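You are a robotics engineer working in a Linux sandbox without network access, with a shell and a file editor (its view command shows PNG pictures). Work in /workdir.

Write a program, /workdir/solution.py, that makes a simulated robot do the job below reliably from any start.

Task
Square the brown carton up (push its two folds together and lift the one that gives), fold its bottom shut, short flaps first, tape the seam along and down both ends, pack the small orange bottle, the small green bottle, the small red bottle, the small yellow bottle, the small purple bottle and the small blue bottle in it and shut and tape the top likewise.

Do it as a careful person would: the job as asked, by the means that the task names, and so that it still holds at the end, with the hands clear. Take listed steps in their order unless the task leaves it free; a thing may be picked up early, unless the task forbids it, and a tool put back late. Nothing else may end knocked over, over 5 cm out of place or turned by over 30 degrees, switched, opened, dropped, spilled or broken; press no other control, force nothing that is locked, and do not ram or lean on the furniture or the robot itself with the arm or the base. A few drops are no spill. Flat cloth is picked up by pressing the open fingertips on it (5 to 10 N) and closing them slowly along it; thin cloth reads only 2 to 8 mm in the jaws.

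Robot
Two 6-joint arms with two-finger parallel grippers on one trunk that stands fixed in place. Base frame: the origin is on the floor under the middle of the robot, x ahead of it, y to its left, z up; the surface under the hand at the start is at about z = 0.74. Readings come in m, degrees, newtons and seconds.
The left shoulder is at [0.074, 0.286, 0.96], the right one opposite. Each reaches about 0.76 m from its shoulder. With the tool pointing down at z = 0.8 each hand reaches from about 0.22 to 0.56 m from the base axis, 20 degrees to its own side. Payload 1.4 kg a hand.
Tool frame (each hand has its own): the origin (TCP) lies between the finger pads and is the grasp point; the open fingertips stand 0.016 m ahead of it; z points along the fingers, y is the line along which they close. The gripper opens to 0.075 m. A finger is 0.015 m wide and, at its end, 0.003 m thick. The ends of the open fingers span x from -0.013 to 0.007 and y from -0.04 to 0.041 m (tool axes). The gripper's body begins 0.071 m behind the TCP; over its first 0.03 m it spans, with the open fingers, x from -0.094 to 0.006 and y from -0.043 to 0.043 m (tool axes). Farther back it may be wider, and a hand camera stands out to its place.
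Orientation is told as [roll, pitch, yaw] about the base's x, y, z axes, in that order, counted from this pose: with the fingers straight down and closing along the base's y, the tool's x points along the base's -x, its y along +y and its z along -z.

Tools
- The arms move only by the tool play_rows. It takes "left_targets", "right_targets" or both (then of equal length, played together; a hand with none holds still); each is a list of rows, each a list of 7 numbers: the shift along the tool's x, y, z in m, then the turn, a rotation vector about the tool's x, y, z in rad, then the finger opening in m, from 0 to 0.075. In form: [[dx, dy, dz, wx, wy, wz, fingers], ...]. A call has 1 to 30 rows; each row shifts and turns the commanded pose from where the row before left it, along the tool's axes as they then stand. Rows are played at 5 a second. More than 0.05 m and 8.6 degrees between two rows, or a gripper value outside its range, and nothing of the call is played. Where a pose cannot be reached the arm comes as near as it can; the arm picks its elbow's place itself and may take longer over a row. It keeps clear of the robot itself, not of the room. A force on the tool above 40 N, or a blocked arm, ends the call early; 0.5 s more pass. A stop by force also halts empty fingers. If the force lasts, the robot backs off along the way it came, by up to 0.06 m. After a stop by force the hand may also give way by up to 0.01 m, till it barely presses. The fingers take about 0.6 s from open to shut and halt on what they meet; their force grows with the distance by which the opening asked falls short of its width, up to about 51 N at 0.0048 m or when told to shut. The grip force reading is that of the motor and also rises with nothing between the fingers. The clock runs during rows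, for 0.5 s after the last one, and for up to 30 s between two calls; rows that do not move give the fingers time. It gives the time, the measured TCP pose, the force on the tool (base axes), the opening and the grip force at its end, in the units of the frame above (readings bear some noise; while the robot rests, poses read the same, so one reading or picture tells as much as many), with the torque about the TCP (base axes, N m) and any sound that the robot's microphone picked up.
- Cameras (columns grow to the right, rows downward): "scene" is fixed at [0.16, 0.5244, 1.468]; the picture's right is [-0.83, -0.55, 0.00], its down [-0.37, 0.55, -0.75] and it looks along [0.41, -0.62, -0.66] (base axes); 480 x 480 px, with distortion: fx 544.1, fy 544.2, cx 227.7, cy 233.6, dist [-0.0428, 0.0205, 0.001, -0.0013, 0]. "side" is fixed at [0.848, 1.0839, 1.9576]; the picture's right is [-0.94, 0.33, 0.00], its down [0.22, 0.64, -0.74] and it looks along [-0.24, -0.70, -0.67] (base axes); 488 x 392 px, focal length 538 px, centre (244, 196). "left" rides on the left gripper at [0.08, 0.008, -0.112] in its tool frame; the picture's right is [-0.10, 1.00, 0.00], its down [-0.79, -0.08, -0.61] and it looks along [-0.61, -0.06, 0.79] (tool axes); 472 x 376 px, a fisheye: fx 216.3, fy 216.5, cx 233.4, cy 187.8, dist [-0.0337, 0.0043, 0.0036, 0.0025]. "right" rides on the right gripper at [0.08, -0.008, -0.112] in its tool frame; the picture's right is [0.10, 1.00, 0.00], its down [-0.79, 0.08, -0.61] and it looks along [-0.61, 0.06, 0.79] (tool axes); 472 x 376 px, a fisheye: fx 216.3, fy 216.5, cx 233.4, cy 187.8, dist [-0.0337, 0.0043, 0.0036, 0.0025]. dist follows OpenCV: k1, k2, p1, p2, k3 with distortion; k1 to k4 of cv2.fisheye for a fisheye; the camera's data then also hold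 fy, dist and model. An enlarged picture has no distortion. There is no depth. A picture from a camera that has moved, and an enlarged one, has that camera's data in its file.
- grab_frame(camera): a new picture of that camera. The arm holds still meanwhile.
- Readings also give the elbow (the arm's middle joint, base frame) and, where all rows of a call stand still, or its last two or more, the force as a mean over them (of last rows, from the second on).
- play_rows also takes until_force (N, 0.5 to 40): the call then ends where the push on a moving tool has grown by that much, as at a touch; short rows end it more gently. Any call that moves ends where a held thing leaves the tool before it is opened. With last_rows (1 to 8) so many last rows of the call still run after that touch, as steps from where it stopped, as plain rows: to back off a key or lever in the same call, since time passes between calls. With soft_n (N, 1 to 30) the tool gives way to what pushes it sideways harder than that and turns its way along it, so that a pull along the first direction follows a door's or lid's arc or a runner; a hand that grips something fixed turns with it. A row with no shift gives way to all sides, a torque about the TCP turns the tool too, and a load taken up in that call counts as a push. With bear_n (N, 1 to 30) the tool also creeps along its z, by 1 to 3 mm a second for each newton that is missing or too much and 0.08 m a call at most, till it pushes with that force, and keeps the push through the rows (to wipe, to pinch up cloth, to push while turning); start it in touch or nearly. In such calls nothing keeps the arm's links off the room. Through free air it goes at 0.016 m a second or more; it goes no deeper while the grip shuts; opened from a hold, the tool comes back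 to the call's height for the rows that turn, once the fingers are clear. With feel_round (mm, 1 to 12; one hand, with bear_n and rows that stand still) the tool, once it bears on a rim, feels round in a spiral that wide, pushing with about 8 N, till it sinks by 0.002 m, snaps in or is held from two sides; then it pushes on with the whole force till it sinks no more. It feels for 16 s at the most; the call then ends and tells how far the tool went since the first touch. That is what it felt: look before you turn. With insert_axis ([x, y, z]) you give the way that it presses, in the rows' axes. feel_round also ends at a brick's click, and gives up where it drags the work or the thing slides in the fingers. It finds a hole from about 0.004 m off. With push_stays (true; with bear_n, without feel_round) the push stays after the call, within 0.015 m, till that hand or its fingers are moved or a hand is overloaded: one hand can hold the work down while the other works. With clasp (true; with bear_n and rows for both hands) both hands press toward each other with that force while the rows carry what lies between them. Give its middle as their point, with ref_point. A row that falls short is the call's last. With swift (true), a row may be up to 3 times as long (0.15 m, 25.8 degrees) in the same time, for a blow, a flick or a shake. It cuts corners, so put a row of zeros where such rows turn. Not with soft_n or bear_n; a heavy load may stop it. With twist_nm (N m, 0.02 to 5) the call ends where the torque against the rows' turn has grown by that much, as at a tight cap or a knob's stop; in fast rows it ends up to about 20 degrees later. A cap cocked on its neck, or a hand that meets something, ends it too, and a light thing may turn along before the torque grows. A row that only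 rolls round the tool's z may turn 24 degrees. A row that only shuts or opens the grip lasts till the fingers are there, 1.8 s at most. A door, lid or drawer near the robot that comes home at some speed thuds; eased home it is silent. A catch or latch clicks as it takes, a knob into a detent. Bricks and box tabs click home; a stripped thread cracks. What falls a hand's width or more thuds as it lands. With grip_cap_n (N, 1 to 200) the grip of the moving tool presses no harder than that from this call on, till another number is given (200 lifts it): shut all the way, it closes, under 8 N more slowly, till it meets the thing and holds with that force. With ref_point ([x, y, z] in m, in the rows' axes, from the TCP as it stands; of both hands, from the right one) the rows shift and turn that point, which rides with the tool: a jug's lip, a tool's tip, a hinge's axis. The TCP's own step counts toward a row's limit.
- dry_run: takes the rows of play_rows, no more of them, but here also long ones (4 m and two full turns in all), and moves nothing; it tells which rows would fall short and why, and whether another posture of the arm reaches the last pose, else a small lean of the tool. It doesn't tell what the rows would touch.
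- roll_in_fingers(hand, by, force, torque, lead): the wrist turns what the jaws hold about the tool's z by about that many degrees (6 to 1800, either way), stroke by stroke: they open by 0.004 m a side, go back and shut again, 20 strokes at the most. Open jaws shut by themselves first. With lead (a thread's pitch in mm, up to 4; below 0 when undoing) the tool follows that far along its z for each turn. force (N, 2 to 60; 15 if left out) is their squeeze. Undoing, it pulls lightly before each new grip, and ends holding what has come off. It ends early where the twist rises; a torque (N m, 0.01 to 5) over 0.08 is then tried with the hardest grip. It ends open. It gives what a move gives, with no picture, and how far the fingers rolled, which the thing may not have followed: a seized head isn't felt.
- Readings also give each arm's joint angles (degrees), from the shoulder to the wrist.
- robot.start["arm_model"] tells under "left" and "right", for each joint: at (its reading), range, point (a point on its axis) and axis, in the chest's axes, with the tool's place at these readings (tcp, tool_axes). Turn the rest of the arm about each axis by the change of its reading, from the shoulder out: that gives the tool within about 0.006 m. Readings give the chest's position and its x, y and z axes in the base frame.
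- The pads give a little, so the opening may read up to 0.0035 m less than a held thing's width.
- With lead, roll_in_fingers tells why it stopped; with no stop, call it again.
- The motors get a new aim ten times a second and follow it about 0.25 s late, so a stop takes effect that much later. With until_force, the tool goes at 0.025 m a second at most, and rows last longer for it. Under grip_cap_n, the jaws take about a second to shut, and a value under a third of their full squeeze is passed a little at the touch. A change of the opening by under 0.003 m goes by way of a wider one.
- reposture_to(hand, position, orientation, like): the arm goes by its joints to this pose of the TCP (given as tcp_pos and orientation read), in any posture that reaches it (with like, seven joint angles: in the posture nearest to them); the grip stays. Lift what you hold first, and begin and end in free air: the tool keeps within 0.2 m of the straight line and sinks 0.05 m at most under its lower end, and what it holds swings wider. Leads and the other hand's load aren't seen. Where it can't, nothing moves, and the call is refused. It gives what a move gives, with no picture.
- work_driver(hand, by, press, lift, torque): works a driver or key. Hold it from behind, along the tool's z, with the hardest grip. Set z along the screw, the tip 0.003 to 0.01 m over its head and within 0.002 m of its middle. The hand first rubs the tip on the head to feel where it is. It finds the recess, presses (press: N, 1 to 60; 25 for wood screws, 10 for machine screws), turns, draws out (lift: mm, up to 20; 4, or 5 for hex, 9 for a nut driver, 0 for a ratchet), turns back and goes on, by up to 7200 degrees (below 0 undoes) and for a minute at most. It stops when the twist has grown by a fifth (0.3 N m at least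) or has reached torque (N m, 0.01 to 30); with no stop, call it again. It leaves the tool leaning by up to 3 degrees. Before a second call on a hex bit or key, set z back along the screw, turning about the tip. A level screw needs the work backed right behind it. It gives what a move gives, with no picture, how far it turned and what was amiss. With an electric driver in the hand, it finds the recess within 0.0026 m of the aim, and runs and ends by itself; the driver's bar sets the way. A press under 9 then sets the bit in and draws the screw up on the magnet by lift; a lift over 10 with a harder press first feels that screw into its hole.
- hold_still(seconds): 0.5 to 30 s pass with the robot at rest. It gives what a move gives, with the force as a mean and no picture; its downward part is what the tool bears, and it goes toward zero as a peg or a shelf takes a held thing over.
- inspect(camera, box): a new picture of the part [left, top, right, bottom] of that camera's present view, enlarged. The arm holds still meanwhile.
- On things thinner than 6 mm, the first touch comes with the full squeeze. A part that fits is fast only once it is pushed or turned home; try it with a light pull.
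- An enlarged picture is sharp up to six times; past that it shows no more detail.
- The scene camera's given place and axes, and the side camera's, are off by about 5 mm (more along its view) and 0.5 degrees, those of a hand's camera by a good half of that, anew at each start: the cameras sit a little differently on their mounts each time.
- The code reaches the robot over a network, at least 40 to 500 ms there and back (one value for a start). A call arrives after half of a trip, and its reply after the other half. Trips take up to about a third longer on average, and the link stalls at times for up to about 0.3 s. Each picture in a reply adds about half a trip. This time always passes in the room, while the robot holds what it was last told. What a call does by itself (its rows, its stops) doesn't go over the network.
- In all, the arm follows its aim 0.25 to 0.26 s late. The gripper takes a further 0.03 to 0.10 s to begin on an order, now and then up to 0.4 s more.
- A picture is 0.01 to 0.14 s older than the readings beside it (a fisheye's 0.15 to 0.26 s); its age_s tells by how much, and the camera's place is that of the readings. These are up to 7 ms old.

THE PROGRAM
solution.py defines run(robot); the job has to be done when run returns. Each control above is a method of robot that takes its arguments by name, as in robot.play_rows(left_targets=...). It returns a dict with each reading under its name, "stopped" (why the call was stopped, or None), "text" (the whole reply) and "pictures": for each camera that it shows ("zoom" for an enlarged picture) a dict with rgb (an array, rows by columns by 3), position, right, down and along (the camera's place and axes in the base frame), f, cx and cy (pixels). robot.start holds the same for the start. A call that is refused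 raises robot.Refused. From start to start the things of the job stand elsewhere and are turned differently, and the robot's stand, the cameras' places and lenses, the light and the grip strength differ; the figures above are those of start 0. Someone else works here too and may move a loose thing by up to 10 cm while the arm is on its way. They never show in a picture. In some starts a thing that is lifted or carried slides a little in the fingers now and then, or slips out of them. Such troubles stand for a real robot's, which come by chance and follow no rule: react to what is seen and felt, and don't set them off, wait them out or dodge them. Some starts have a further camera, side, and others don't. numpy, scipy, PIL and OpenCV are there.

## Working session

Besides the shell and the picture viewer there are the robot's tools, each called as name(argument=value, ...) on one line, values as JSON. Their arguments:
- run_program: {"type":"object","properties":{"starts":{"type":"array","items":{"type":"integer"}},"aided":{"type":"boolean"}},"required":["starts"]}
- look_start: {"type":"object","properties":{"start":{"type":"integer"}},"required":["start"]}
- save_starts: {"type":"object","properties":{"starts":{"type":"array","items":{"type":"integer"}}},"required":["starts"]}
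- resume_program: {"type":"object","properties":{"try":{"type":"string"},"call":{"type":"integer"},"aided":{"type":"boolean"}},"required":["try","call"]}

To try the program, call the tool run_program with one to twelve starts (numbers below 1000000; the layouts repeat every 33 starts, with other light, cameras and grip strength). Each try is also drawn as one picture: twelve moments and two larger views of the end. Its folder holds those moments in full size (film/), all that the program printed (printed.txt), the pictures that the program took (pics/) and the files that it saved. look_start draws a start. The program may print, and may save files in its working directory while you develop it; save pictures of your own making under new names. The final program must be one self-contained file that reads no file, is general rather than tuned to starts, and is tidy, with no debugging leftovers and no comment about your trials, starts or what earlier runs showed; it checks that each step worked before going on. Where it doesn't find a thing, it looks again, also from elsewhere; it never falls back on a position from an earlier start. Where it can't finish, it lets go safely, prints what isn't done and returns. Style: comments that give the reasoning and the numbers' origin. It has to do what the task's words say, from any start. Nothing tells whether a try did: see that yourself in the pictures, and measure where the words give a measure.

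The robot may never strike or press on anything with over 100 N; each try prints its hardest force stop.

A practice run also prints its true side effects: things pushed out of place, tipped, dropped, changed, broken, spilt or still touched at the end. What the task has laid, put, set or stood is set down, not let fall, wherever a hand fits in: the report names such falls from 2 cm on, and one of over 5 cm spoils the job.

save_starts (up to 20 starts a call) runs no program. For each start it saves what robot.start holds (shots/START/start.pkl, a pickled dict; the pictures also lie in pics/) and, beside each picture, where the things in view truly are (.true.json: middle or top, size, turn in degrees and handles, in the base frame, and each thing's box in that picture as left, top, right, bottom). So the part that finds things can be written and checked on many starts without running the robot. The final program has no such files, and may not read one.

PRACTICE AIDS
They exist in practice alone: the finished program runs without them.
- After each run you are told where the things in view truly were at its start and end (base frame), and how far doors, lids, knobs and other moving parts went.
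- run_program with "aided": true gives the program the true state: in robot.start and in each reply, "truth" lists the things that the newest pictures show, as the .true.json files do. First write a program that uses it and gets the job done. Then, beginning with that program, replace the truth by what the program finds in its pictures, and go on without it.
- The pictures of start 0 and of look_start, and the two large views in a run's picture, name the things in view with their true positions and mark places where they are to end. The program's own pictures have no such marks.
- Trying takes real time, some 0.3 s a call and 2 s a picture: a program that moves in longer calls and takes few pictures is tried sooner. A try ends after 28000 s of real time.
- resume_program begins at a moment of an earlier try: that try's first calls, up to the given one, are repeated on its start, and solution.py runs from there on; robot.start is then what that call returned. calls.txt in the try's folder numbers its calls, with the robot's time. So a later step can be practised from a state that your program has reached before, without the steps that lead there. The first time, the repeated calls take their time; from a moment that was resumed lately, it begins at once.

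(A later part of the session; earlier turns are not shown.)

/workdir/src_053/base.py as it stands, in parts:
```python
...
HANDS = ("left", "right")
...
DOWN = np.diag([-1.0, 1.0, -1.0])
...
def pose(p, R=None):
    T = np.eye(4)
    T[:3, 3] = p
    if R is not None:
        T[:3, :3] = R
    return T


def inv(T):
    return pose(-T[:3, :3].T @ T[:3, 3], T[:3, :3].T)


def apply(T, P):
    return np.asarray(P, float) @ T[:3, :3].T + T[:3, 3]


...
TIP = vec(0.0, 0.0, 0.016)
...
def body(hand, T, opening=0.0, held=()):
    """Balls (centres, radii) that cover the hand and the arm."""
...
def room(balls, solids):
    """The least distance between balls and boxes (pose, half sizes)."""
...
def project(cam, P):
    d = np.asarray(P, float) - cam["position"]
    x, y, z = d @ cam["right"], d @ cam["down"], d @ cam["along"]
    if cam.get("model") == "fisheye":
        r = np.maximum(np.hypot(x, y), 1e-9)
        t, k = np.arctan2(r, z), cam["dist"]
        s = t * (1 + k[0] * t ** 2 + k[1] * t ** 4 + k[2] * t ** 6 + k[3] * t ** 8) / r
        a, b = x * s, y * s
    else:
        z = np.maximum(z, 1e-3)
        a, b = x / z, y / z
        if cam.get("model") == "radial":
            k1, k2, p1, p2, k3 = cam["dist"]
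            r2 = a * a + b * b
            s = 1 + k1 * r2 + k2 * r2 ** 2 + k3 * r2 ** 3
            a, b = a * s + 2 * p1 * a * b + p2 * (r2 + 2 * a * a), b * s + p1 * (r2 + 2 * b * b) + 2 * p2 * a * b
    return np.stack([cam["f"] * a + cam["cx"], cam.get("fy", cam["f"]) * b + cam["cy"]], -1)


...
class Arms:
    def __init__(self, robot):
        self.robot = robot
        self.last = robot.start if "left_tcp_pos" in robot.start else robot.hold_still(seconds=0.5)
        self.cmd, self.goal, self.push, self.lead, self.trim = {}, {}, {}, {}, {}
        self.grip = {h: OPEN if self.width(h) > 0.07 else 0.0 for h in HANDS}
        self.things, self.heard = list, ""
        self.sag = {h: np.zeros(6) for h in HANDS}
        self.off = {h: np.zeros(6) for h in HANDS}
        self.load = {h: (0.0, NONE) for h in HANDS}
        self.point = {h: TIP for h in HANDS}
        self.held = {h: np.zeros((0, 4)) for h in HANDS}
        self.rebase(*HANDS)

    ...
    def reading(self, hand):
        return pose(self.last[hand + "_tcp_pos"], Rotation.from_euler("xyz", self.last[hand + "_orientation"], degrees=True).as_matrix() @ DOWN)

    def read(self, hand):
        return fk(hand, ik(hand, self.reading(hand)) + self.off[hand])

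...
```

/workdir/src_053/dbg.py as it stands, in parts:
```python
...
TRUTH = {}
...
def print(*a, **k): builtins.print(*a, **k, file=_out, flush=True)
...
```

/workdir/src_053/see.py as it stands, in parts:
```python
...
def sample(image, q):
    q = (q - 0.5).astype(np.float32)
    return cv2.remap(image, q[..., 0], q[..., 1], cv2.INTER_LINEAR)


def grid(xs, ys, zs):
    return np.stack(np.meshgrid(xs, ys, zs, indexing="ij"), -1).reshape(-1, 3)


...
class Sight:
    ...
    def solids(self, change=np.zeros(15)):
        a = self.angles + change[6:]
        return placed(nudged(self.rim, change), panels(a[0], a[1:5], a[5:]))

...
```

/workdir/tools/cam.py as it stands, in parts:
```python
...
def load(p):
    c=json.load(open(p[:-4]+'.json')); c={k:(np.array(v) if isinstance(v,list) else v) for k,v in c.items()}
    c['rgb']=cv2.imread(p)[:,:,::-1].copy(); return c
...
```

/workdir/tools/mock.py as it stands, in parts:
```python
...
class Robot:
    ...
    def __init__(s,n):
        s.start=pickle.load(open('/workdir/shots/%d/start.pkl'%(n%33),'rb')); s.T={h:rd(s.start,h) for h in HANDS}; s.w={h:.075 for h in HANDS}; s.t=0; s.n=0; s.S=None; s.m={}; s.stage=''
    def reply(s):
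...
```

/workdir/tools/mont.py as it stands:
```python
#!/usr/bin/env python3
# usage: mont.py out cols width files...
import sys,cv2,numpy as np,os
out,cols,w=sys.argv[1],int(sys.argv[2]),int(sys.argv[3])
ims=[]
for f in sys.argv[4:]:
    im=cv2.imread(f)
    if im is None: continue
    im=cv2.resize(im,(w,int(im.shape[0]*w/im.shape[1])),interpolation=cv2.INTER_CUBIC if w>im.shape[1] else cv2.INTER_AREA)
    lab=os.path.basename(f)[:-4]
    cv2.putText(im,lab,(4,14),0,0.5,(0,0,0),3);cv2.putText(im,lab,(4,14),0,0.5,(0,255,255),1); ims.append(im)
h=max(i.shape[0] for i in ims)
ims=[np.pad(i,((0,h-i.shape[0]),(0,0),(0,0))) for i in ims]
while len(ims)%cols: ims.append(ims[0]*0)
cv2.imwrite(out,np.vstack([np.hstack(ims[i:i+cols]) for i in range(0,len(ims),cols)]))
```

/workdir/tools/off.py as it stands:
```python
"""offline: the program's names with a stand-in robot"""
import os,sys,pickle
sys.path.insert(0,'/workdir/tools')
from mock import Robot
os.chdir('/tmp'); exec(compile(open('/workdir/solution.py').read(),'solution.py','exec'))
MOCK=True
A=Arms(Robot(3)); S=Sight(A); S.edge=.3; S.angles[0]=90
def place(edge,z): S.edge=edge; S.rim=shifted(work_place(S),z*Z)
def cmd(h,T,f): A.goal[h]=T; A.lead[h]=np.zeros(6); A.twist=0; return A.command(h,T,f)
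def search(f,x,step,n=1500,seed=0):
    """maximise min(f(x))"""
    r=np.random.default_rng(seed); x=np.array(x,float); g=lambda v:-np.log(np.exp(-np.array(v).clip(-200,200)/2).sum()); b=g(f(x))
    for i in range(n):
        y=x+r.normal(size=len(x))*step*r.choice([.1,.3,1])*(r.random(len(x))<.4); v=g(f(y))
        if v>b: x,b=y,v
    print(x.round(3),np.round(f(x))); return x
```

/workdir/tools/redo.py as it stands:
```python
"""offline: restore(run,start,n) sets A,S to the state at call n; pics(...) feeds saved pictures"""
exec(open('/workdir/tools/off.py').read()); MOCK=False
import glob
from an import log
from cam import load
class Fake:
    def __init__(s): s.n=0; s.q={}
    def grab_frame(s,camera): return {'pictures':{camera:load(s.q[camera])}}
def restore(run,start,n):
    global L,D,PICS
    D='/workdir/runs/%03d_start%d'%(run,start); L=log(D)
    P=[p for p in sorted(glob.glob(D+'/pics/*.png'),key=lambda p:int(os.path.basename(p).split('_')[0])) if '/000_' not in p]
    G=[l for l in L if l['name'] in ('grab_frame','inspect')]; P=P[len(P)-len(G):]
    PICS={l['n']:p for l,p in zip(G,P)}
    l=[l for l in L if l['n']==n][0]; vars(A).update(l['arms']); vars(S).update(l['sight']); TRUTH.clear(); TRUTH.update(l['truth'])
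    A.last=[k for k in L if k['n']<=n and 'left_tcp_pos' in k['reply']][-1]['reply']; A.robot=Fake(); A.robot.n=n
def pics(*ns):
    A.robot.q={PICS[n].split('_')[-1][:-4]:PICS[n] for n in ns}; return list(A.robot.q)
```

View /workdir/runs/053_start0/film.png

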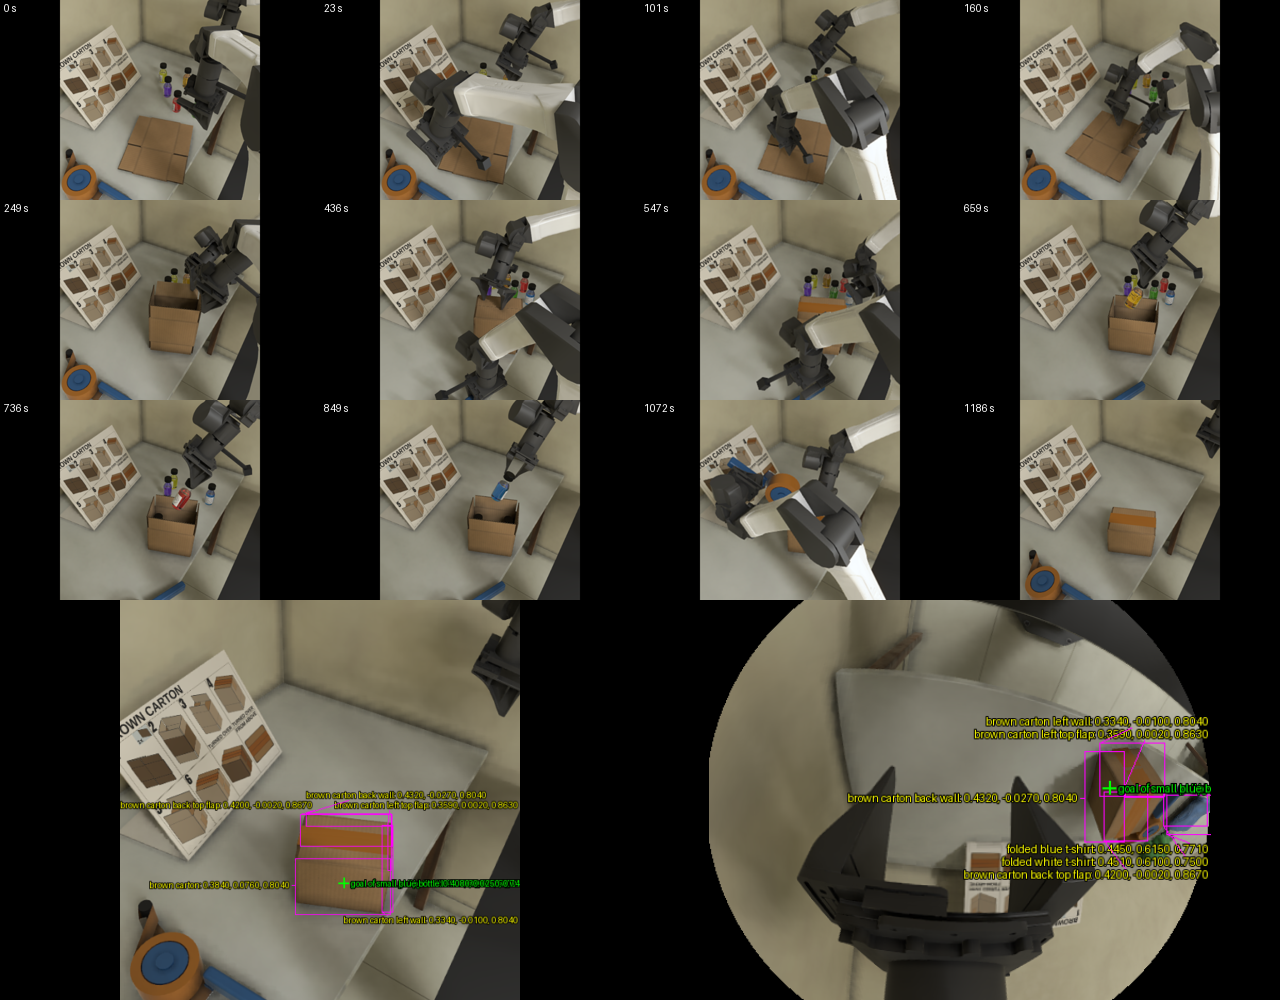

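```bash
cd /workdir; for s in 3 26; do echo "--- $s"; tools/o 53 $s 7fold 215; done; echo "--- 10"; tools/o 53 10 7fold 215 | tail -14
```

```text
--- 3
== 7fold_long @248 t=408
 look#253 r q0.86 K(.424 .009 .920; -148) 85 121 89 -14 -1 err(1 9 -1; -1) [ 1. -1.8 1.4 -1. .9 1.4]
ready 3 #256 | l e(-2 4 -11; 1 1 0) F(.5 -.8 4.8) w75.1 | r e(0 -1 -1; 0 0 0) F(1.3 -.2 -.3) | C [.397 .05 .858] y-147 t90 bB-11 W86 lB94 rB94
 look#260 r q0.8 K(.421 .012 .920; -150) 86 121 89 22 -1 err(-1 6 0; 1) [ .9 -1.8 1.4 -1. 1.3 1.2]
fold 14 20 [11. 36.] #260 | l e(8 -10 -6; -2 -1 0) F(-.4 2.4 2.8) w75.1 | r e(-6 7 -4; 0 1 1) F(2.9 -3.2 1.8) | C [.396 .057 .858] y-151 t90 bB24 W88 lB88 rB89
 look#263 r q0.8 K(.419 .015 .920; -150) 87 121 89 22 -2 err(-0 6 -1; 1) [ .6 -1.8 1.3 -1. .6 1.5]
fold 48 20 [10. 36.] #263 | l e(5 -7 -7; -2 0 0) F(-1.7 5.4 8.3) w74.8 | r e(10 -11 3; -1 -2 -2) F(2.2 -8.8 6.8) | C [.394 .06 .858] y-151 t90 bB24 bT-3 W88 lB88 rB89
 look#266 r q0.82 K(.417 .016 .920; -150) 87 121 89 21 -2 err(-1 6 0; 1) [ .5 -1.6 1.4 -1.1 .1 1.6]
fold 48 21 [10. 36.] #266 | l e(5 -5 -7; -2 0 0) F(-1.3 4.1 8.9) w74.8 | r e(12 -13 5; -1 -2 -2) F(2.9 -9.4 8.7) | C [.393 .061 .858] y-151 t90 bB25 bT-4 W88 lB88 rB89
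 look#269 r q0.84 K(.417 .017 .920; -150) 86 122 89 21 -3 err(-1 5 0; 1) [ .5 -1.6 1.5 -1.2 -.1 1.5]
fold 49 20 [10. 35.] #269 | l e(4 -5 -7; -2 0 0) F(-.7 4.8 9.2) w74.8 | r e(13 -14 5; -1 -2 -2) F(3.2 -8.4 8.2) | C [.393 .062 .858] y-151 t90 bB25 bT-4 W88 lB88 rB89
 look#272 r q0.83 K(.417 .018 .920; -150) 86 122 89 21 -3 err(-1 6 0; 1) [ .4 -1.5 1.5 -1.3 -.3 1.6]
fold 48 20 [10. 35.] #272 | l e(3 -4 -7; -1 0 -1) F(-1.5 5.3 8.5) w74.8 | r e(12 -14 5; -1 -2 -2) F(2.4 -9.8 7.9) | C [.393 .062 .858] y-151 t90 bB26 bT-5 W88 lB89 rB89
 look#275 r q0.83 K(.417 .018 .920; -150) 86 122 89 21 -3 err(-1 7 0; 1) [ .4 -1.5 1.5 -1.2 -.3 1.6]
fold 48 20 [10. 35.] #275 | l e(3 -3 -7; -1 0 -1) F(-1.2 5.2 7.7) w74.8 | r e(13 -14 5; -1 -2 -2) F(2.6 -10.1 8.0) | C [.393 .062 .858] y-151 t90 bB26 bT-5 W88 lB89 rB89
 look#278 r q0.8 K(.417 .018 .920; -150) 86 122 89 21 -4 err(-1 6 0; 1) [ .4 -1.5 1.5 -1.3 -.5 1.6]
fold 48 21 [10. 35.] #278 | l e(3 -3 -7; -1 0 -1) F(-.8 5.1 7.5) w74.8 | r e(13 -14 6; -1 -2 -2) F(3.6 -8.3 10.0) | C [.393 .063 .858] y-151 t90 bB26 bT-5 W88 lB89 rB89
 look#281 r q0.8 K(.416 .018 .920; -150) 86 122 89 21 -4 err(-2 6 0; 1) [ .4 -1.4 1.5 -1.4 -.6 1.6]
fold 49 21 [10. 35.] #281 | l e(3 -3 -8; -1 1 -1) F(-.6 5.2 8.0) w74.8 | r e(13 -14 5; -1 -2 -2) F(3.0 -9.7 9.6) | C [.393 .063 .858] y-151 t90 bB26 bT-5 W88 lB90 rB89
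TROUBLE the flap does not go down
end #282 | l e(3 -3 -8; -1 1 -1) F(-.6 5.2 8.0) w74.8 | r e(13 -14 5; -1 -2 -2) F(3.0 -9.7 9.6) | C [.393 .063 .858] y-151 t90 bB26 bT-5 W88 lB90 rB89
--- 26
== 7fold_long @219 t=388
 look#224 r q0.88 K(.405 .011 .920; -153) 86 130 105 -9 0 err(-6 5 0; -2) [-.6 -.3 -.2 3.8 -.8 -1.3]
ready 3 #226 | l e(1 3 -9; 1 0 0) F(-.1 1.0 5.0) w75.0 | r e(1 0 -2; 0 0 0) F(2.3 -.6 .2) | C [.389 .058 .858] y-151 t90 bB-8 W86 lB109 rB106
 look#230 r q0.83 K(.403 .012 .920; -154) 86 130 105 30 0 err(-7 5 0; -1) [-.7 -.2 -.2 3.7 -.6 -1.4]
fold 19 24 [14. 36.] #230 | l e(2 -6 -7; -1 0 -1) F(-1.3 3.3 3.7) w74.9 | r e(-6 3 -4; 0 1 1) F(5.3 -3.1 2.7) | C [.388 .06 .858] y-153 t90 bB32 W88 lB109 rB104
 look#233 r q0.82 K(.402 .014 .920; -154) 86 130 105 37 -1 err(-7 4 0; -1) [-.9 -.2 -.2 3.6 -1.3 -1.3]
fold 51 31 [15. 35.] #233 | l e(-3 1 -11; 0 2 -1) F(-.3 5.7 6.1) w74.8 | r e(5 -11 1; 0 1 -2) F(1.0 -9.0 9.5) | C [.387 .063 .858] y-153 t90 bB37 W88 fT4 lB113 rB108
 look#236 r q0.8 K(.402 .016 .920; -153) 86 130 105 37 -1 err(-7 5 0; 0) [-1. -.2 -.2 3.5 -1.6 -1.3]
fold 51 30 [15. 35.] #236 | l e(-4 2 -12; 0 2 -1) F(-1.4 6.2 5.4) w74.8 | r e(5 -12 4; 0 1 -1) F(1.1 -8.6 9.4) | C [.386 .063 .858] y-153 t90 bB39 W88 fT4 lB114 rB109
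 look#239 r q0.81 K(.401 .016 .920; -153) 86 130 105 38 -1 err(-7 4 0; 0) [-1. -.1 -.2 3.3 -1.9 -1.3]
fold 51 32 [15. 34.] #239 | l e(-4 4 -13; 0 2 -1) F(-1.2 4.8 5.8) w74.8 | r e(5 -12 4; 0 1 -2) F(.2 -9.6 8.9) | C [.386 .064 .858] y-153 t90 bB40 W87 fT4 lB115 rB110
 look#242 r q0.84 K(.401 .016 .920; -153) 86 131 105 38 -2 err(-7 5 0; 0) [-1.1 -. -.1 3.2 -2. -1.3]
fold 51 33 [15. 34.] #242 | l e(-5 5 -13; 0 2 -1) F(-1.7 5.1 4.4) w74.8 | r e(5 -12 4; -1 0 -2) F(-.2 -7.8 7.4) | C [.386 .064 .858] y-153 t90 bB40 W87 fT4 lB115 rB110
 look#245 r q0.8 K(.401 .017 .920; -153) 86 131 105 39 -3 err(-7 5 0; 0) [-1.1 . -.1 3.1 -2.2 -1.5]
fold 51 33 [15. 33.] #245 | l e(-6 6 -14; 1 2 -1) F(-1.7 4.9 5.7) w74.8 | r e(4 -11 3; -1 0 -2) F(.5 -7.9 8.7) | C [.386 .064 .858] y-153 t90 bB42 W87 fT4 lB116 rB112
 look#248 r q0.81 K(.401 .017 .920; -153) 86 131 105 40 -3 err(-7 6 0; -1) [-1.1 . -.1 3.1 -2.3 -1.5]
fold 51 34 [15. 33.] #248 | l e(-6 7 -14; 1 2 -1) F(-1.0 5.5 4.0) w74.8 | r e(4 -11 3; -1 0 -2) F(1.1 -8.5 9.0) | C [.386 .064 .858] y-152 t90 bB43 W87 fT4 lB116 rB112
 look#251 r q0.78 K(.401 .018 .920; -153) 86 132 105 40 -3 err(-7 5 0; -1) [-1.2 .1 -. 3. -2.4 -1.4]
fold 51 34 [15. 33.] #251 | l e(-6 7 -14; 1 2 -1) F(-1.0 4.3 5.7) w74.8 | r e(4 -11 3; -1 0 -1) F(.6 -7.4 8.8) | C [.386 .065 .858] y-152 t90 bB43 W87 fT5 lB117 rB112
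TROUBLE the flap does not go down
end #252 | l e(-6 7 -14; 1 2 -1) F(-1.0 4.3 5.7) w74.8 | r e(4 -11 3; -1 0 -1) F(.6 -7.4 8.8) | C [.386 .065 .858] y-152 t90 bB43 W87 fT5 lB117 rB112
--- 10
 look#231 l q0.78 K(.407 .016 .920; -153) 88 95 98 90 74 err(17 -8 -1; 1) [-.9 -.9 -.5 -2.4 -1.7 -1.6]
fold 72 74 [41. 24.] #231 | l e(-2 9 -5; 2 0 1) F(-.7 2.1 8.2) | r e(1 -6 -3; -2 0 0) F(.4 -.3 11.7) | C [.367 .075 .858] y-154 t90 bB90 W86 fB90 lB90 rB90
 look#233 l q0.74 K(.409 .017 .920; -153) 87 95 98 90 86 err(19 -7 -1; 1) [-.8 -1. -.7 -2.2 -1.4 -1.9]
fold 93 71 [42. 24.] #233 | l e(1 8 7; 2 -1 1) F(-2.7 2.0 14.7) | r e(1 -6 -3; -2 0 0) F(1.5 -1.5 13.2) | C [.367 .075 .858] y-154 t90 bB90 W86 fB90 lB90 rB90
 look#235 l q0.74 K(.409 .017 .920; -153) 87 95 98 90 76 err(19 -7 -1; 1) [-.8 -1.1 -.8 -2.1 -1.5 -2. ]
fold 93 69 [42. 25.] #235 | l e(0 7 9; 1 -2 0) F(-3.6 2.7 15.9) | r e(1 -6 -3; -2 0 0) F(1.8 -1.2 11.5) | C [.367 .075 .858] y-154 t90 bB90 W86 fB90 lB90 rB90
 look#237 l q0.71 K(.409 .017 .920; -153) 87 95 98 90 75 err(18 -7 0; 1) [-.8 -1.1 -.8 -2. -1.5 -2. ]
fold 93 70 [42. 25.] #237 | l e(-0 8 9; 2 -2 1) F(-3.7 2.4 16.8) | r e(1 -6 -4; -2 0 0) F(2.5 -1.6 13.5) | C [.368 .075 .858] y-154 t90 bB90 W86 fB90 lB90 rB90
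 look#239 l q0.71 K(.409 .016 .920; -153) 87 95 98 90 75 err(18 -7 0; 1) [-.8 -1.1 -.8 -2. -1.6 -2. ]
fold 93 69 [41. 25.] #239 | l e(-0 8 9; 2 -2 0) F(-4.4 2.6 17.3) | r e(1 -7 -4; -3 0 0) F(2.8 -1.9 13.4) | C [.368 .075 .858] y-154 t90 bB90 W86 fB90 lB90 rB90
 look#241 l q0.73 K(.409 .016 .920; -153) 87 95 98 90 74 err(18 -7 0; 1) [-.8 -1.1 -.8 -2. -1.6 -2. ]
fold 93 69 [41. 25.] #241 | l e(-1 8 10; 2 -2 0) F(-3.7 2.4 15.7) | r e(2 -7 -4; -3 0 0) F(1.9 -1.7 13.1) | C [.368 .075 .858] y-154 t90 bB90 W86 fB90 lB90 rB90
TROUBLE the flap does not go down
end #242 | l e(-1 8 10; 2 -2 0) F(-3.7 2.4 15.7) | r e(2 -7 -4; -3 0 0) F(1.9 -1.7 13.1) | C [.368 .075 .858] y-154 t90 bB90 W86 fB90 lB90 rB90
```

```bash
cd /workdir; python3 tools/mont.py v/a.png 3 472 runs/053_start3/L263_right.png $(ls runs/053_start3/pics/*zoom*.png | tail -1) $(ls runs/053_start3/pics/*left.png | tail -1) runs/053_start26/L233_right.png $(ls runs/053_start26/pics/*zoom*.png | tail -1) $(ls runs/053_start26/pics/*left.png | tail -1); tools/o 53 3 6fold 215 | sed -n '/ready 2/,/7fold/p' | grep -v look
```

```text
ready 2 #202 | l e(-1 -1 0; 0 0 0) F(.7 -1.1 -.4) w75.1 | r e(-4 -5 -13; -1 2 -1) F(.0 -.7 2.3) w75.1 | C [.409 .053 .858] y-147 t90 bB-11 W86 rB118
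fold 30 16 [-8. 38.] #206 | l e(-4 4 -3; 0 1 -1) F(.6 2.7 .2) w75.1 | r e(-6 2 -13; 0 3 1) F(-2.6 -1.5 2.4) w74.8 | C [.397 .05 .858] y-146 t90 bB-11 W86 lB12 rB113
fold 44 35 [-8. 38.] #209 | l e(1 5 -1; 1 0 0) F(3.2 1.7 4.2) w75.1 | r e(-6 1 -13; 0 3 1) F(-1.6 -2.0 3.5) w75.1 | C [.397 .05 .858] y-146 t90 bB-11 W86 lB34 rB112
fold 63 57 [-10. 36.] #212 | l e(3 7 0; 1 -1 0) F(1.5 .9 4.4) w75.1 | r e(-6 1 -13; 0 3 1) F(-1.9 -.9 1.2) w75.1 | C [.397 .05 .858] y-146 t90 bB-11 W86 lB55 rB112
fold 85 80 [-10. 33.] #215 | l e(4 7 2; 1 -1 1) F(.0 .0 5.2) w75.1 | r e(-6 1 -14; 0 3 1) F(.1 -.4 2.1) w75.1 | C [.397 .05 .858] y-146 t90 bB-11 W86 lB74 rB112
fold 95 84 [-9. 31.] #218 | l e(3 6 5; 1 -1 0) F(-2.7 2.2 5.2) w75.1 | r e(-6 1 -14; 0 3 1) F(-.6 -.3 1.6) w75.1 | C [.397 .049 .858] y-147 t90 bB-11 W86 lB77 rB112
ready 2 #225 | l e(2 0 -1; 0 0 0) F(2.6 -.9 .9) w75.1 | r e(-6 1 -14; 0 3 1) F(-1.0 -1.5 2.0) w75.1 | C [.397 .05 .858] y-147 t90 bB-11 W86 lB41 rB112
fold 71 75 [-11. 36.] #229 | l e(-3 3 -6; 1 1 0) F(.2 .5 4.4) w75.1 | r e(-6 1 -14; 0 3 1) F(-.1 -.2 2.7) w75.1 | C [.397 .05 .858] y-147 t90 bB-11 W86 lB70 rB112
fold 95 103 [-11. 34.] #232 | l e(2 6 -7; 2 0 1) F(-.5 1.1 3.3) w75.1 | r e(-6 1 -14; 0 3 1) F(.4 -2.3 2.1) w75.1 | C [.397 .05 .858] y-147 t90 bB-11 W86 lB97 rB113
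ready 2 #242 | l e(0 0 -1; 0 0 0) F(1.7 -1.8 .0) w75.1 | r e(-6 0 -14; 0 2 1) F(-.4 -1.0 2.3) w75.1 | C [.397 .05 .858] y-147 t90 bB-11 W86 lB51 rB113
fold 84 88 [-8. 39.] #246 | l e(0 4 -3; 0 0 0) F(.7 -.3 2.5) w75.1 | r e(-6 1 -14; 0 2 1) F(.6 .0 1.4) w75.1 | C [.397 .05 .858] y-147 t90 bB-11 W86 lB82 rB113
== 7fold_long @248 t=408
```

View /workdir/v/a.png

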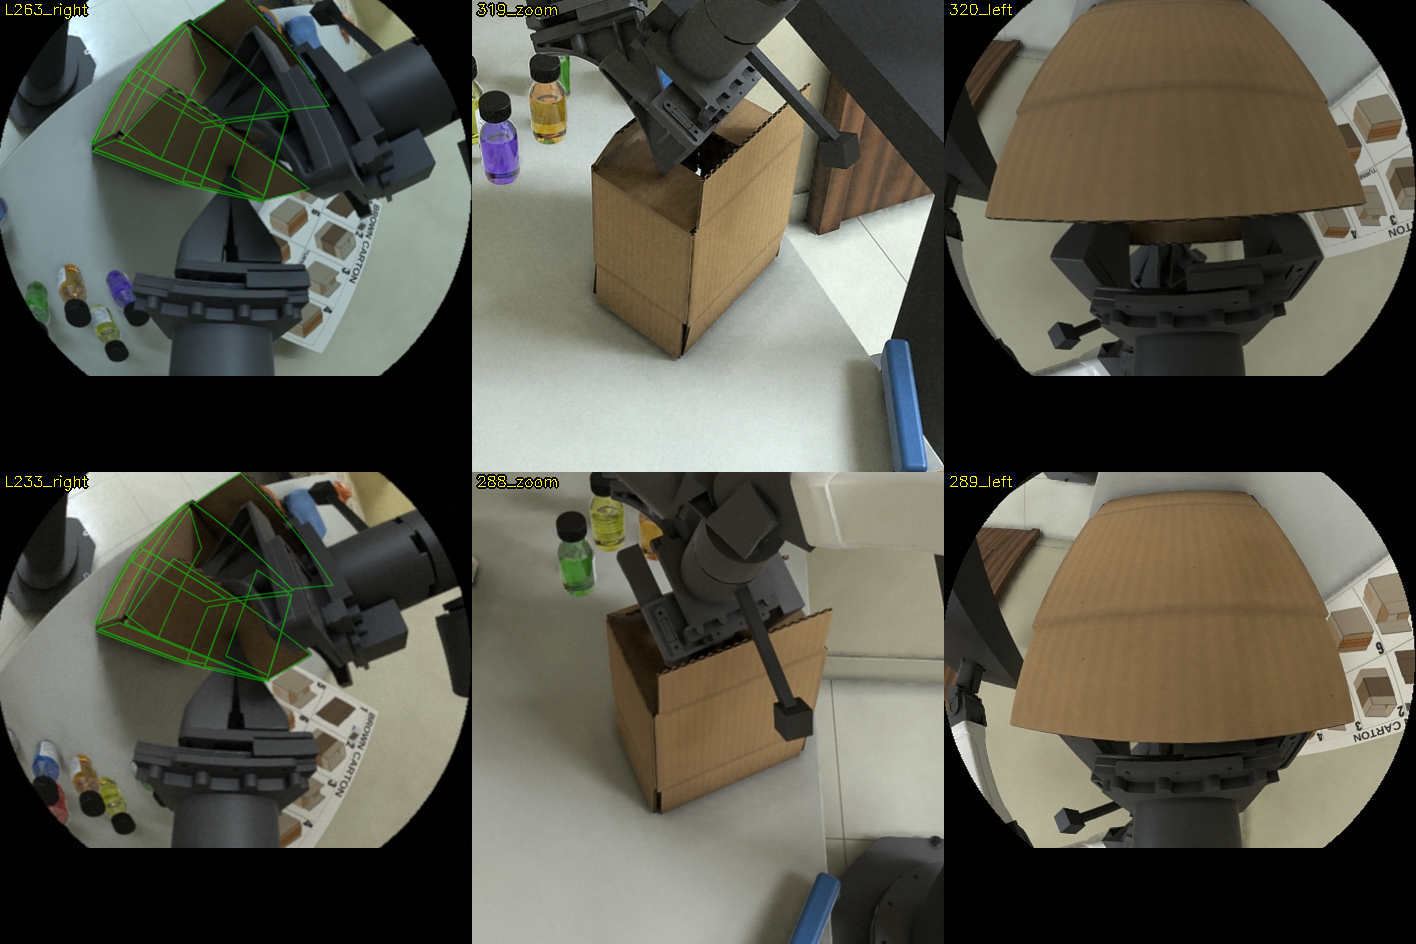

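```bash
cd /workdir/tools; cat > t.py <<'E'
exec(open('/workdir/tools/redo.py').read())
for run,start,ns in ((53,3,(256,261,264,282)),(53,26,(226,231,234,252)),(53,0,(607,610)),):
  for n in ns:
    restore(run,start,n)
    T=inv(S.rim)@A.read('left')
    a=TRUTH['brown carton back %s flap'%('top' if S.packed else 'bottom')]['now']
    S.angles[3]=a
    P=S.solids()
    print(start,n,'flap',a,'tip',(apply(T,TIP)*1000).round(),'z',T[:3,2].round(2),'room R %.0f L %.0f'%(1000*room(body('left',A.read('left'),0.075),[P[7]]),1000*room(body('left',A.read('left'),0.075),[P[10]])), 'push',A.push['left'].round(1),A.push['right'].round(1))
E
python3 t.py; cd ..; for s in 0 10; do tools/o 53 $s 6fold 215 | sed -n '/ready 1/,/right down/p' | grep -v look | sed -E 's/ F\([^)]*\)//g; s/ w7[0-9.]*//g; s/C \[//' | head -22 | cut -c1-150; done
```

```text
3 256 flap -11.0 tip [-11.  -5.  -5.] z [-0.02  0.45 -0.89] room R 47 L 18 push [-0. -0. -7.] [0. 0. 0.]
3 261 flap 24.2 tip [-14.  16.  -0.] z [-0.04  0.51 -0.86] room R 5 L 30 push [ 1.5 -2.6 -7. ] [-1.6  2.9 -6.4]
3 264 flap 24.7 tip [-14.  15.  -1.] z [-0.04  0.5  -0.87] room R 4 L 30 push [ 1.4 -2.5 -7. ] [-1.6  2.8 -6.4]
3 282 flap 26.5 tip [-14.  15.  -2.] z [-0.02  0.48 -0.87] room R 3 L 32 push [ 1.5 -2.5 -7. ] [-1.6  2.8 -6.5]
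26 226 flap -7.8 tip [ -9.  -3. -13.] z [-0.01  0.45 -0.89] room R 38 L 14 push [-0. -0. -7.] [0. 0. 0.]
26 231 flap 31.5 tip [ -7.   7. -12.] z [-0.    0.48 -0.88] room R 4 L 18 push [ 1.2 -2.4 -7. ] [-1.3  2.6 -6.6]
26 234 flap 37.4 tip [ -6.   2. -15.] z [ 0.02  0.45 -0.89] room R 4 L 14 push [ 1.2 -2.4 -7. ] [-1.3  2.7 -6.8]
26 252 flap 43.0 tip [ -4.  -2. -19.] z [ 0.03  0.43 -0.9 ] room R 2 L 13 push [ 1.3 -2.5 -7. ] [-1.4  2.8 -7.1]
0 607 flap 22.9 tip [-3. 10.  0.] z [ 0.01  0.49 -0.87] room R 12 L 30 push [ 1.1 -2.4 -7. ] [-1.3  2.7 -6.3]
0 610 flap 43.0 tip [-4.  8. -1.] z [ 0.02  0.49 -0.87] room R 7 L 29 push [ 1.1 -2.4 -7. ] [-1.3  2.7 -6.3]
ready 1 #175 | l e(-6 0 -6; 0 2 -1) w2.5 | r e(0 0 0; 0 0 0) | .386 .059 .858] y-154 t90 bB-6 W89 lB6
fold 30 31 [27. 30.] #178 | l e(-7 -2 -6; 0 2 -1) w2.5 | r e(1 0 -2; 0 0 -1) | .386 .059 .858] y-154 t90 bB-6 W89 lB6 rB24
fold 59 60 [27. 31.] #180 | l e(-7 -1 -5; 0 2 -1) w2.5 | r e(1 -1 -1; 0 0 -1) | .386 .059 .858] y-154 t90 bB-6 W89 lB6 rB50
fold 88 91 [27. 33.] #182 | l e(-6 0 -6; 0 2 -1) w2.5 | r e(1 -1 -2; 0 0 -1) | .386 .059 .858] y-154 t90 bB-6 W89 lB6 rB80
ready 2 #188 | l e(0 1 -1; 0 0 0) | r e(1 0 -3; 0 0 -1) | .386 .059 .858] y-154 t90 bB-6 W89 rB83
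fold 30 18 [-8. 36.] #192 | l e(-4 5 -3; 1 1 0) | r e(1 1 -4; 1 1 -1) | .373 .053 .859] y-152 t90 bB-6 W93 lB13 rB87
fold 46 36 [-9. 33.] #195 | l e(1 3 -7; 1 0 0) | r e(1 1 -5; 1 1 -1) | .373 .052 .858] y-153 t90 bB-6 W92 lB44 rB87
fold 64 61 [-10. 31.] #198 | l e(4 6 -3; 2 -1 0) | r e(1 1 -5; 1 1 -1) | .372 .052 .858] y-153 t90 bB-6 W92 lB69 rB87
fold 89 86 [-9. 28.] #201 | l e(6 6 3; 1 -1 1) | r e(0 1 -5; 1 1 -1) | .372 .052 .858] y-153 t90 bB-6 W92 lB88 rB89
fold 95 92 [-9. 26.] #204 | l e(3 5 2; 1 -1 1) | r e(-0 1 -6; 1 1 -1) | .372 .052 .858] y-153 t90 bB-6 W92 lB91 rB89
ready 2 #211 | l e(0 1 0; 0 0 0) | r e(-0 2 -6; 1 1 -1) | .373 .052 .858] y-153 t90 bB-6 W92 lB49 rB90
fold 76 83 [-8. 41.] #215 | l e(-1 2 -6; 1 0 0) | r e(-0 2 -6; 1 1 -1) | .373 .052 .858] y-153 t90 bB-6 W92 lB84 rB90
fold 95 93 [-8. 40.] #218 | l e(3 6 1; 1 -1 0) | r e(-1 2 -8; 1 2 -1) | .373 .052 .858] y-153 t90 bB-6 W92 lB94 rB94
== 7fold_long @220 t=346
ready 3 #227 | l e(1 5 -5; 1 0 0) | r e(1 0 -1; 0 0 0) | .372 .052 .858] y-154 t90 bB-6 W92 lB104 rB101
fold 19 34 [15. 37.] #231 | l e(4 -7 -4; -2 0 -1) | r e(-8 7 -7; 0 1 1) | .373 .051 .858] y-154 t90 bB34 W91 lB104 rB100
fold 51 48 [13. 37.] #234 | l e(2 -3 -6; -1 0 -1) | r e(3 -6 -1; -1 1 -1) | .372 .053 .858] y-154 t90 bB41 W91 fT2 lB106 rB101
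fold 76 71 [15. 33.] #239 | l e(-2 2 1; 0 0 0) | r e(1 -1 0; 0 0 -1) | .369 .058 .858] y-154 t90 bB65 W90 lB88 rB87
fold 93 98 [17. 35.] #241 | l e(-2 2 2; 0 0 0) | r e(-1 -1 -2; 0 0 -1) | .369 .058 .858] y-154 t90 bB90 W90 lB90 rB90
right down #243 | l e(-2 2 2; 0 0 0) | r e(-1 -2 -2; 0 0 -1) | .369 .058 .858] y-154 t90 bB90 W90 lB90 rB90
ready 1 #550 | l e(-1 -1 0; 0 0 0) w2.5 | r e(0 -1 2; 0 0 0) | .388 .075 .805] y23 t90 W90 lB90 rT8
fold 28 29 [26. 35.] #553 | l e(-3 -2 0; 0 1 0) w2.5 | r e(2 1 1; 0 -1 0) | .388 .075 .805] y23 t90 W90 lB90 lT20 rT8
ready 1 #145 | l e(1 -2 2; 0 0 0) w2.7 | r e(-1 0 -1; 0 0 0) | .378 .076 .858] y-155 t90 bB-11 W90 lB8
fold 27 23 [25. 31.] #148 | l e(0 -3 1; 0 0 0) w2.7 | r e(-2 1 0; 0 0 0) | .378 .076 .858] y-155 t90 bB-11 W90 lB8 rB28
fold 51 55 [26. 29.] #150 | l e(1 -3 1; 0 0 0) w2.7 | r e(-1 0 -2; -1 0 0) | .378 .076 .858] y-155 t90 bB-11 W90 lB8 rB55
fold 83 98 [25. 28.] #152 | l e(2 -2 2; 0 0 0) w2.7 | r e(-3 -2 -7; -1 1 0) | .378 .076 .858] y-155 t90 bB-11 W90 lB8 rB92
ready 2 #159 | l e(-1 1 0; 0 0 0) | r e(-3 -2 -8; -1 1 0) | .378 .076 .858] y-155 t90 bB-11 W90 rB95
fold 30 13 [-9. 39.] #163 | l e(1 6 -2; 0 0 0) | r e(-2 -1 -7; -1 1 0) | .371 .072 .858] y-154 t90 bB-11 W88 lB15 rB94
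fold 41 37 [-10. 36.] #166 | l e(2 6 -5; 1 0 0) | r e(-2 -1 -8; -1 1 0) | .371 .071 .858] y-155 t90 bB-11 W88 lB44 rB93
fold 65 59 [-9. 33.] #169 | l e(6 7 1; 1 -2 0) | r e(-2 0 -8; -1 2 0) | .371 .072 .858] y-155 t90 bB-11 W88 lB63 rB93
fold 87 88 [-9. 31.] #172 | l e(5 6 -1; 1 -1 0) | r e(-2 0 -8; -1 2 0) | .371 .072 .858] y-155 t90 bB-11 W88 lB88 rB94
ready 2 #180 | l e(0 1 -1; 0 0 0) | r e(-2 0 -8; -1 2 0) | .371 .072 .858] y-155 t90 bB-11 W88 lB46 rB94
fold 74 80 [-7. 37.] #185 | l e(1 2 -5; 1 0 0) | r e(-2 0 -8; -1 2 0) | .371 .072 .858] y-155 t90 bB-11 W88 lB82 rB94
fold 95 97 [-7. 37.] #188 | l e(3 5 -1; 1 -1 0) | r e(-3 -1 -9; -1 2 1) | .371 .072 .858] y-155 t90 bB-11 W88 lB95 rB96
== 7fold_long @190 t=322
ready 3 #199 | l e(3 5 -4; 1 0 0) | r e(1 0 0; 0 0 0) | .371 .071 .858] y-155 t90 bB-11 W88 lB100 rB99
fold 13 25 [14. 41.] #203 | l e(4 -7 -1; -2 -1 -1) | r e(-7 7 -2; 0 1 1) | .372 .069 .858] y-156 t90 bB30 W88 lB98 rB96
fold 51 38 [14. 40.] #206 | l e(2 -1 -3; -1 0 -2) | r e(3 -7 4; 0 1 -1) | .371 .072 .858] y-156 t90 bB38 W88 fT3 lB100 rB98
fold 51 41 [12. 39.] #209 | l e(1 1 -4; 0 0 -2) | r e(3 -6 4; 0 0 0) | .371 .072 .858] y-156 t90 bB39 W88 fT3 lB101 rB99
fold 69 58 [14. 36.] #215 | l e(-1 1 1; 0 0 -1) | r e(1 0 4; 0 0 0) | .366 .079 .858] y-154 t90 bB58 W86 lB85 rB88
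fold 86 90 [17. 36.] #217 | l e(-0 1 2; 0 0 -1) | r e(0 -3 -1; -1 0 0) | .366 .078 .858] y-154 t90 bB88 W86 lB89 rB90
right down #219 | l e(-1 1 3; 0 0 -1) | r e(0 -4 -3; -1 0 0) | .366 .077 .858] y-154 t90 bB90 W86 lB90 rB90
```

```bash
cd /workdir; tools/o 53 10 7fold 215 | sed -n '/right down/,/#231/p' | sed -E 's/ w7[0-9.]*//g; s/C \[//'; python3 tools/mont.py v/a.png 3 472 runs/053_start10/L22[0-9]_left.png runs/053_start10/L23[15]_left.png  $(ls runs/053_start10/pics/*zoom*.png | tail -1)
```

```text
right down #219 | l e(-1 1 3; 0 0 -1) F(-.5 -.2 -.8) | r e(0 -4 -3; -1 0 0) F(.7 -.7 9.4) | .366 .077 .858] y-154 t90 bB90 W86 lB90 rB90
 look#221 l q0.69 K(.408 .017 .920; -153) 87 95 98 90 -2 err(18 -8 -1; 1) [-.7 -.5 -.1 -2.7 -1.5 -1.9]
ready 4 #223 | l e(-1 0 -1; 0 0 0) F(-1.1 2.1 .8) | r e(0 -4 -3; -2 0 0) F(-.5 -1.3 10.9) | .366 .077 .858] y-154 t90 bB90 W86 lB90 rB90
 look#227 l q0.63 K(.408 .015 .920; -153) 88 95 98 90 34 err(17 -10 -1; 1) [-.8 -.6 -.2 -2.6 -1.4 -1.7]
fold 26 20 [43. 35.] #227 | l e(-3 3 -6; 1 1 0) F(-2.9 6.3 3.9) | r e(-0 -5 -3; -2 0 1) F(2.3 -4.6 11.5) | .367 .076 .858] y-154 t90 bB90 bT3 W86 fB35 lB90 rB90
 look#229 l q0.76 K(.408 .015 .920; -153) 88 95 98 90 62 err(17 -8 -1; 1) [-.8 -.7 -.3 -2.6 -1.4 -1.6]
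fold 48 44 [42. 28.] #229 | l e(-2 8 -6; 2 1 1) F(-3.5 5.3 6.8) | r e(1 -5 -3; -2 0 1) F(2.4 -2.8 12.3) | .367 .075 .858] y-154 t90 bB90 bT3 W86 fB60 lB90 rB90
 look#231 l q0.78 K(.407 .016 .920; -153) 88 95 98 90 74 err(17 -8 -1; 1) [-.9 -.9 -.5 -2.4 -1.7 -1.6]
```

View /workdir/v/a.png

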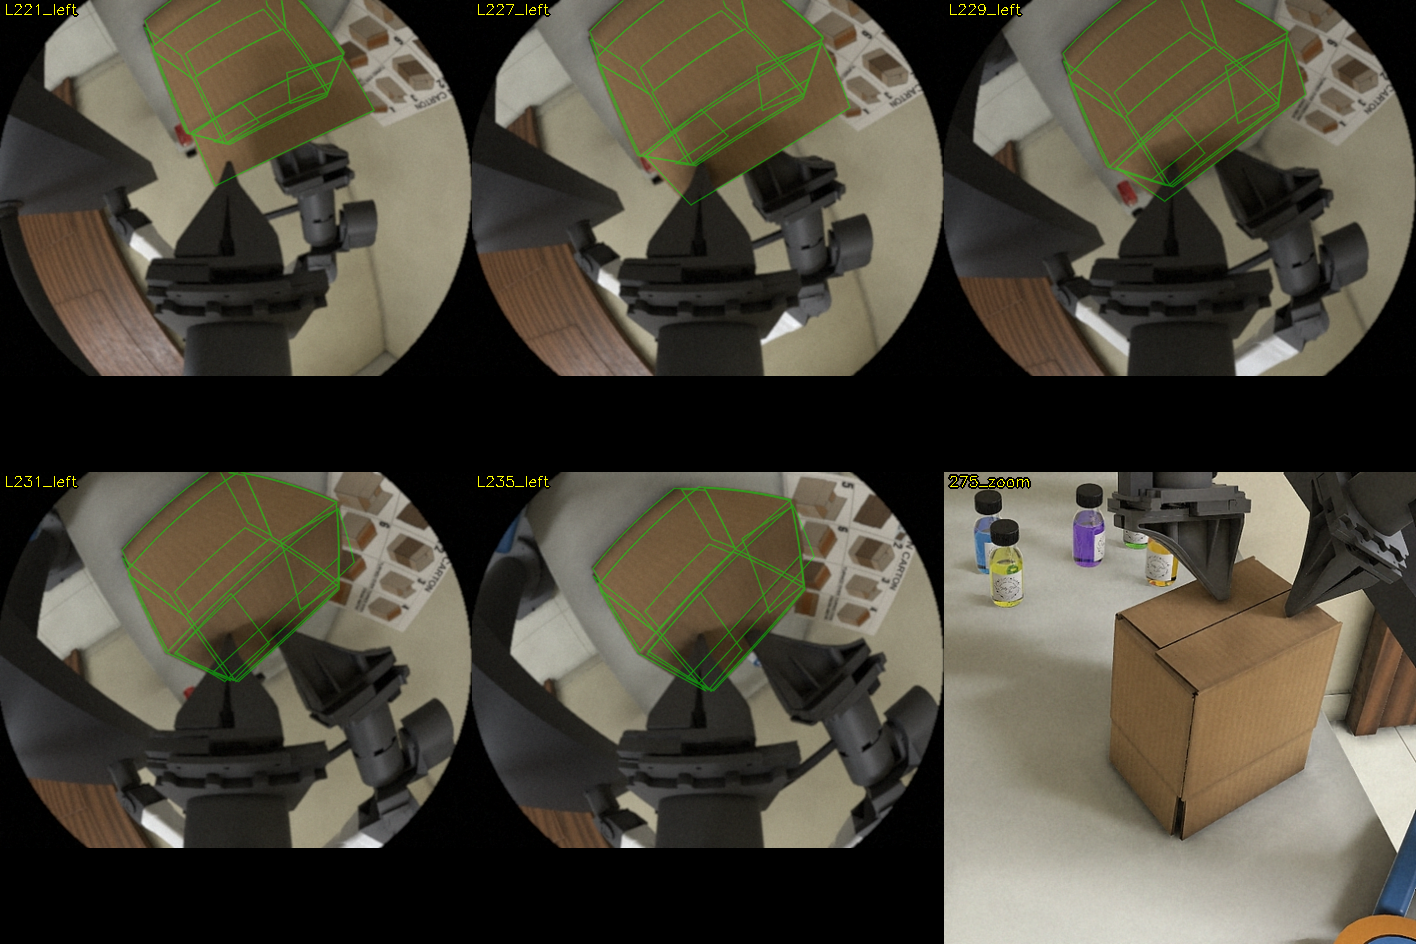

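```bash
cd /workdir/tools; cat off.py | head -20; cat > t.py <<'E'
exec(open('/workdir/tools/off.py').read())
import pickle
ims=[]
for n in (0,3,10,26,2,7):
  st=pickle.load(open('/workdir/shots/%d/start.pkl'%n,'rb'))
  for h in HANDS:
    T=pose(st[h+'_tcp_pos'],Rotation.from_euler("xyz",st[h+'_orientation'],degrees=True).as_matrix()@DOWN)
    cam=st['pictures'][h]
    print(n,h,(apply(inv(T),cam['position'])*1000).round(1),(T[:3,:3].T@cam['along']).round(2),cam.get('model'),round(cam['f']),cam['rgb'].shape)
    # rectify on the plane x=0.004 of the tool
    P=grid(0.004,np.arange(-0.07,0.07,0.0004),np.arange(0.035,-0.07,-0.0004))
    q=project(cam,apply(T,P)).reshape(350,-1,2).transpose(1,0,2)
    im=sample(cam['rgb'],q)[:,:,::-1].copy()
    im=(255*(im/255.)**0.6).astype(np.uint8)
    for y in(-0.0375,0.0375): cv2.drawMarker(im,(int((y+0.07)/0.0004),int((0.035-0.016)/0.0004)),(0,0,255),cv2.MARKER_CROSS,14,1)
    cv2.putText(im,'%d %s'%(n,h),(140,15),0,0.5,(0,255,255)); ims.append(im)
cv2.imwrite('/workdir/v/a.png',np.vstack([np.hstack(ims[i:i+4]) for i in range(0,12,4)]))
E
python3 t.py
```

```text
"""offline: the program's names with a stand-in robot"""
import os,sys,pickle
sys.path.insert(0,'/workdir/tools')
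from mock import Robot
os.chdir('/tmp'); exec(compile(open('/workdir/solution.py').read(),'solution.py','exec'))
MOCK=True
A=Arms(Robot(3)); S=Sight(A); S.edge=.3; S.angles[0]=90
def place(edge,z): S.edge=edge; S.rim=shifted(work_place(S),z*Z)
def cmd(h,T,f): A.goal[h]=T; A.lead[h]=np.zeros(6); A.twist=0; return A.command(h,T,f)
def search(f,x,step,n=1500,seed=0):
    """maximise min(f(x))"""
    r=np.random.default_rng(seed); x=np.array(x,float); g=lambda v:-np.log(np.exp(-np.array(v).clip(-200,200)/2).sum()); b=g(f(x))
    for i in range(n):
        y=x+r.normal(size=len(x))*step*r.choice([.1,.3,1])*(r.random(len(x))<.4); v=g(f(y))
        if v>b: x,b=y,v
    print(x.round(3),np.round(f(x))); return x
0 left [  79.7    8.9 -111.4] [-0.61 -0.06  0.79] fisheye 216 (376, 472, 3)
0 right [  80.3   -7.6 -111.4] [-0.61  0.06  0.79] fisheye 216 (376, 472, 3)
3 left [  79.7    9.2 -111.3] [-0.61 -0.06  0.79] fisheye 216 (376, 472, 3)
3 right [  81.1   -7.6 -111.2] [-0.61  0.06  0.79] fisheye 216 (376, 472, 3)
10 left [  80.1    6.7 -111.3] [-0.61 -0.06  0.79] fisheye 216 (376, 472, 3)
10 right [  79.3   -7.8 -111.3] [-0.61  0.06  0.79] fisheye 216 (376, 472, 3)
26 left [  79.     8.7 -111.5] [-0.61 -0.06  0.79] fisheye 216 (376, 472, 3)
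26 right [  80.7   -7.5 -111.1] [-0.61  0.06  0.79] fisheye 216 (376, 472, 3)
2 left [  81.1    7.8 -111.5] [-0.61 -0.06  0.79] fisheye 216 (376, 472, 3)
2 right [  79.5   -8.3 -111. ] [-0.61  0.06  0.79] fisheye 216 (376, 472, 3)
7 left [  78.9    7.6 -111.3] [-0.61 -0.06  0.79] fisheye 216 (376, 472, 3)
7 right [  80.1   -7.1 -111.4] [-0.61  0.06  0.79] fisheye 216 (376, 472, 3)
```

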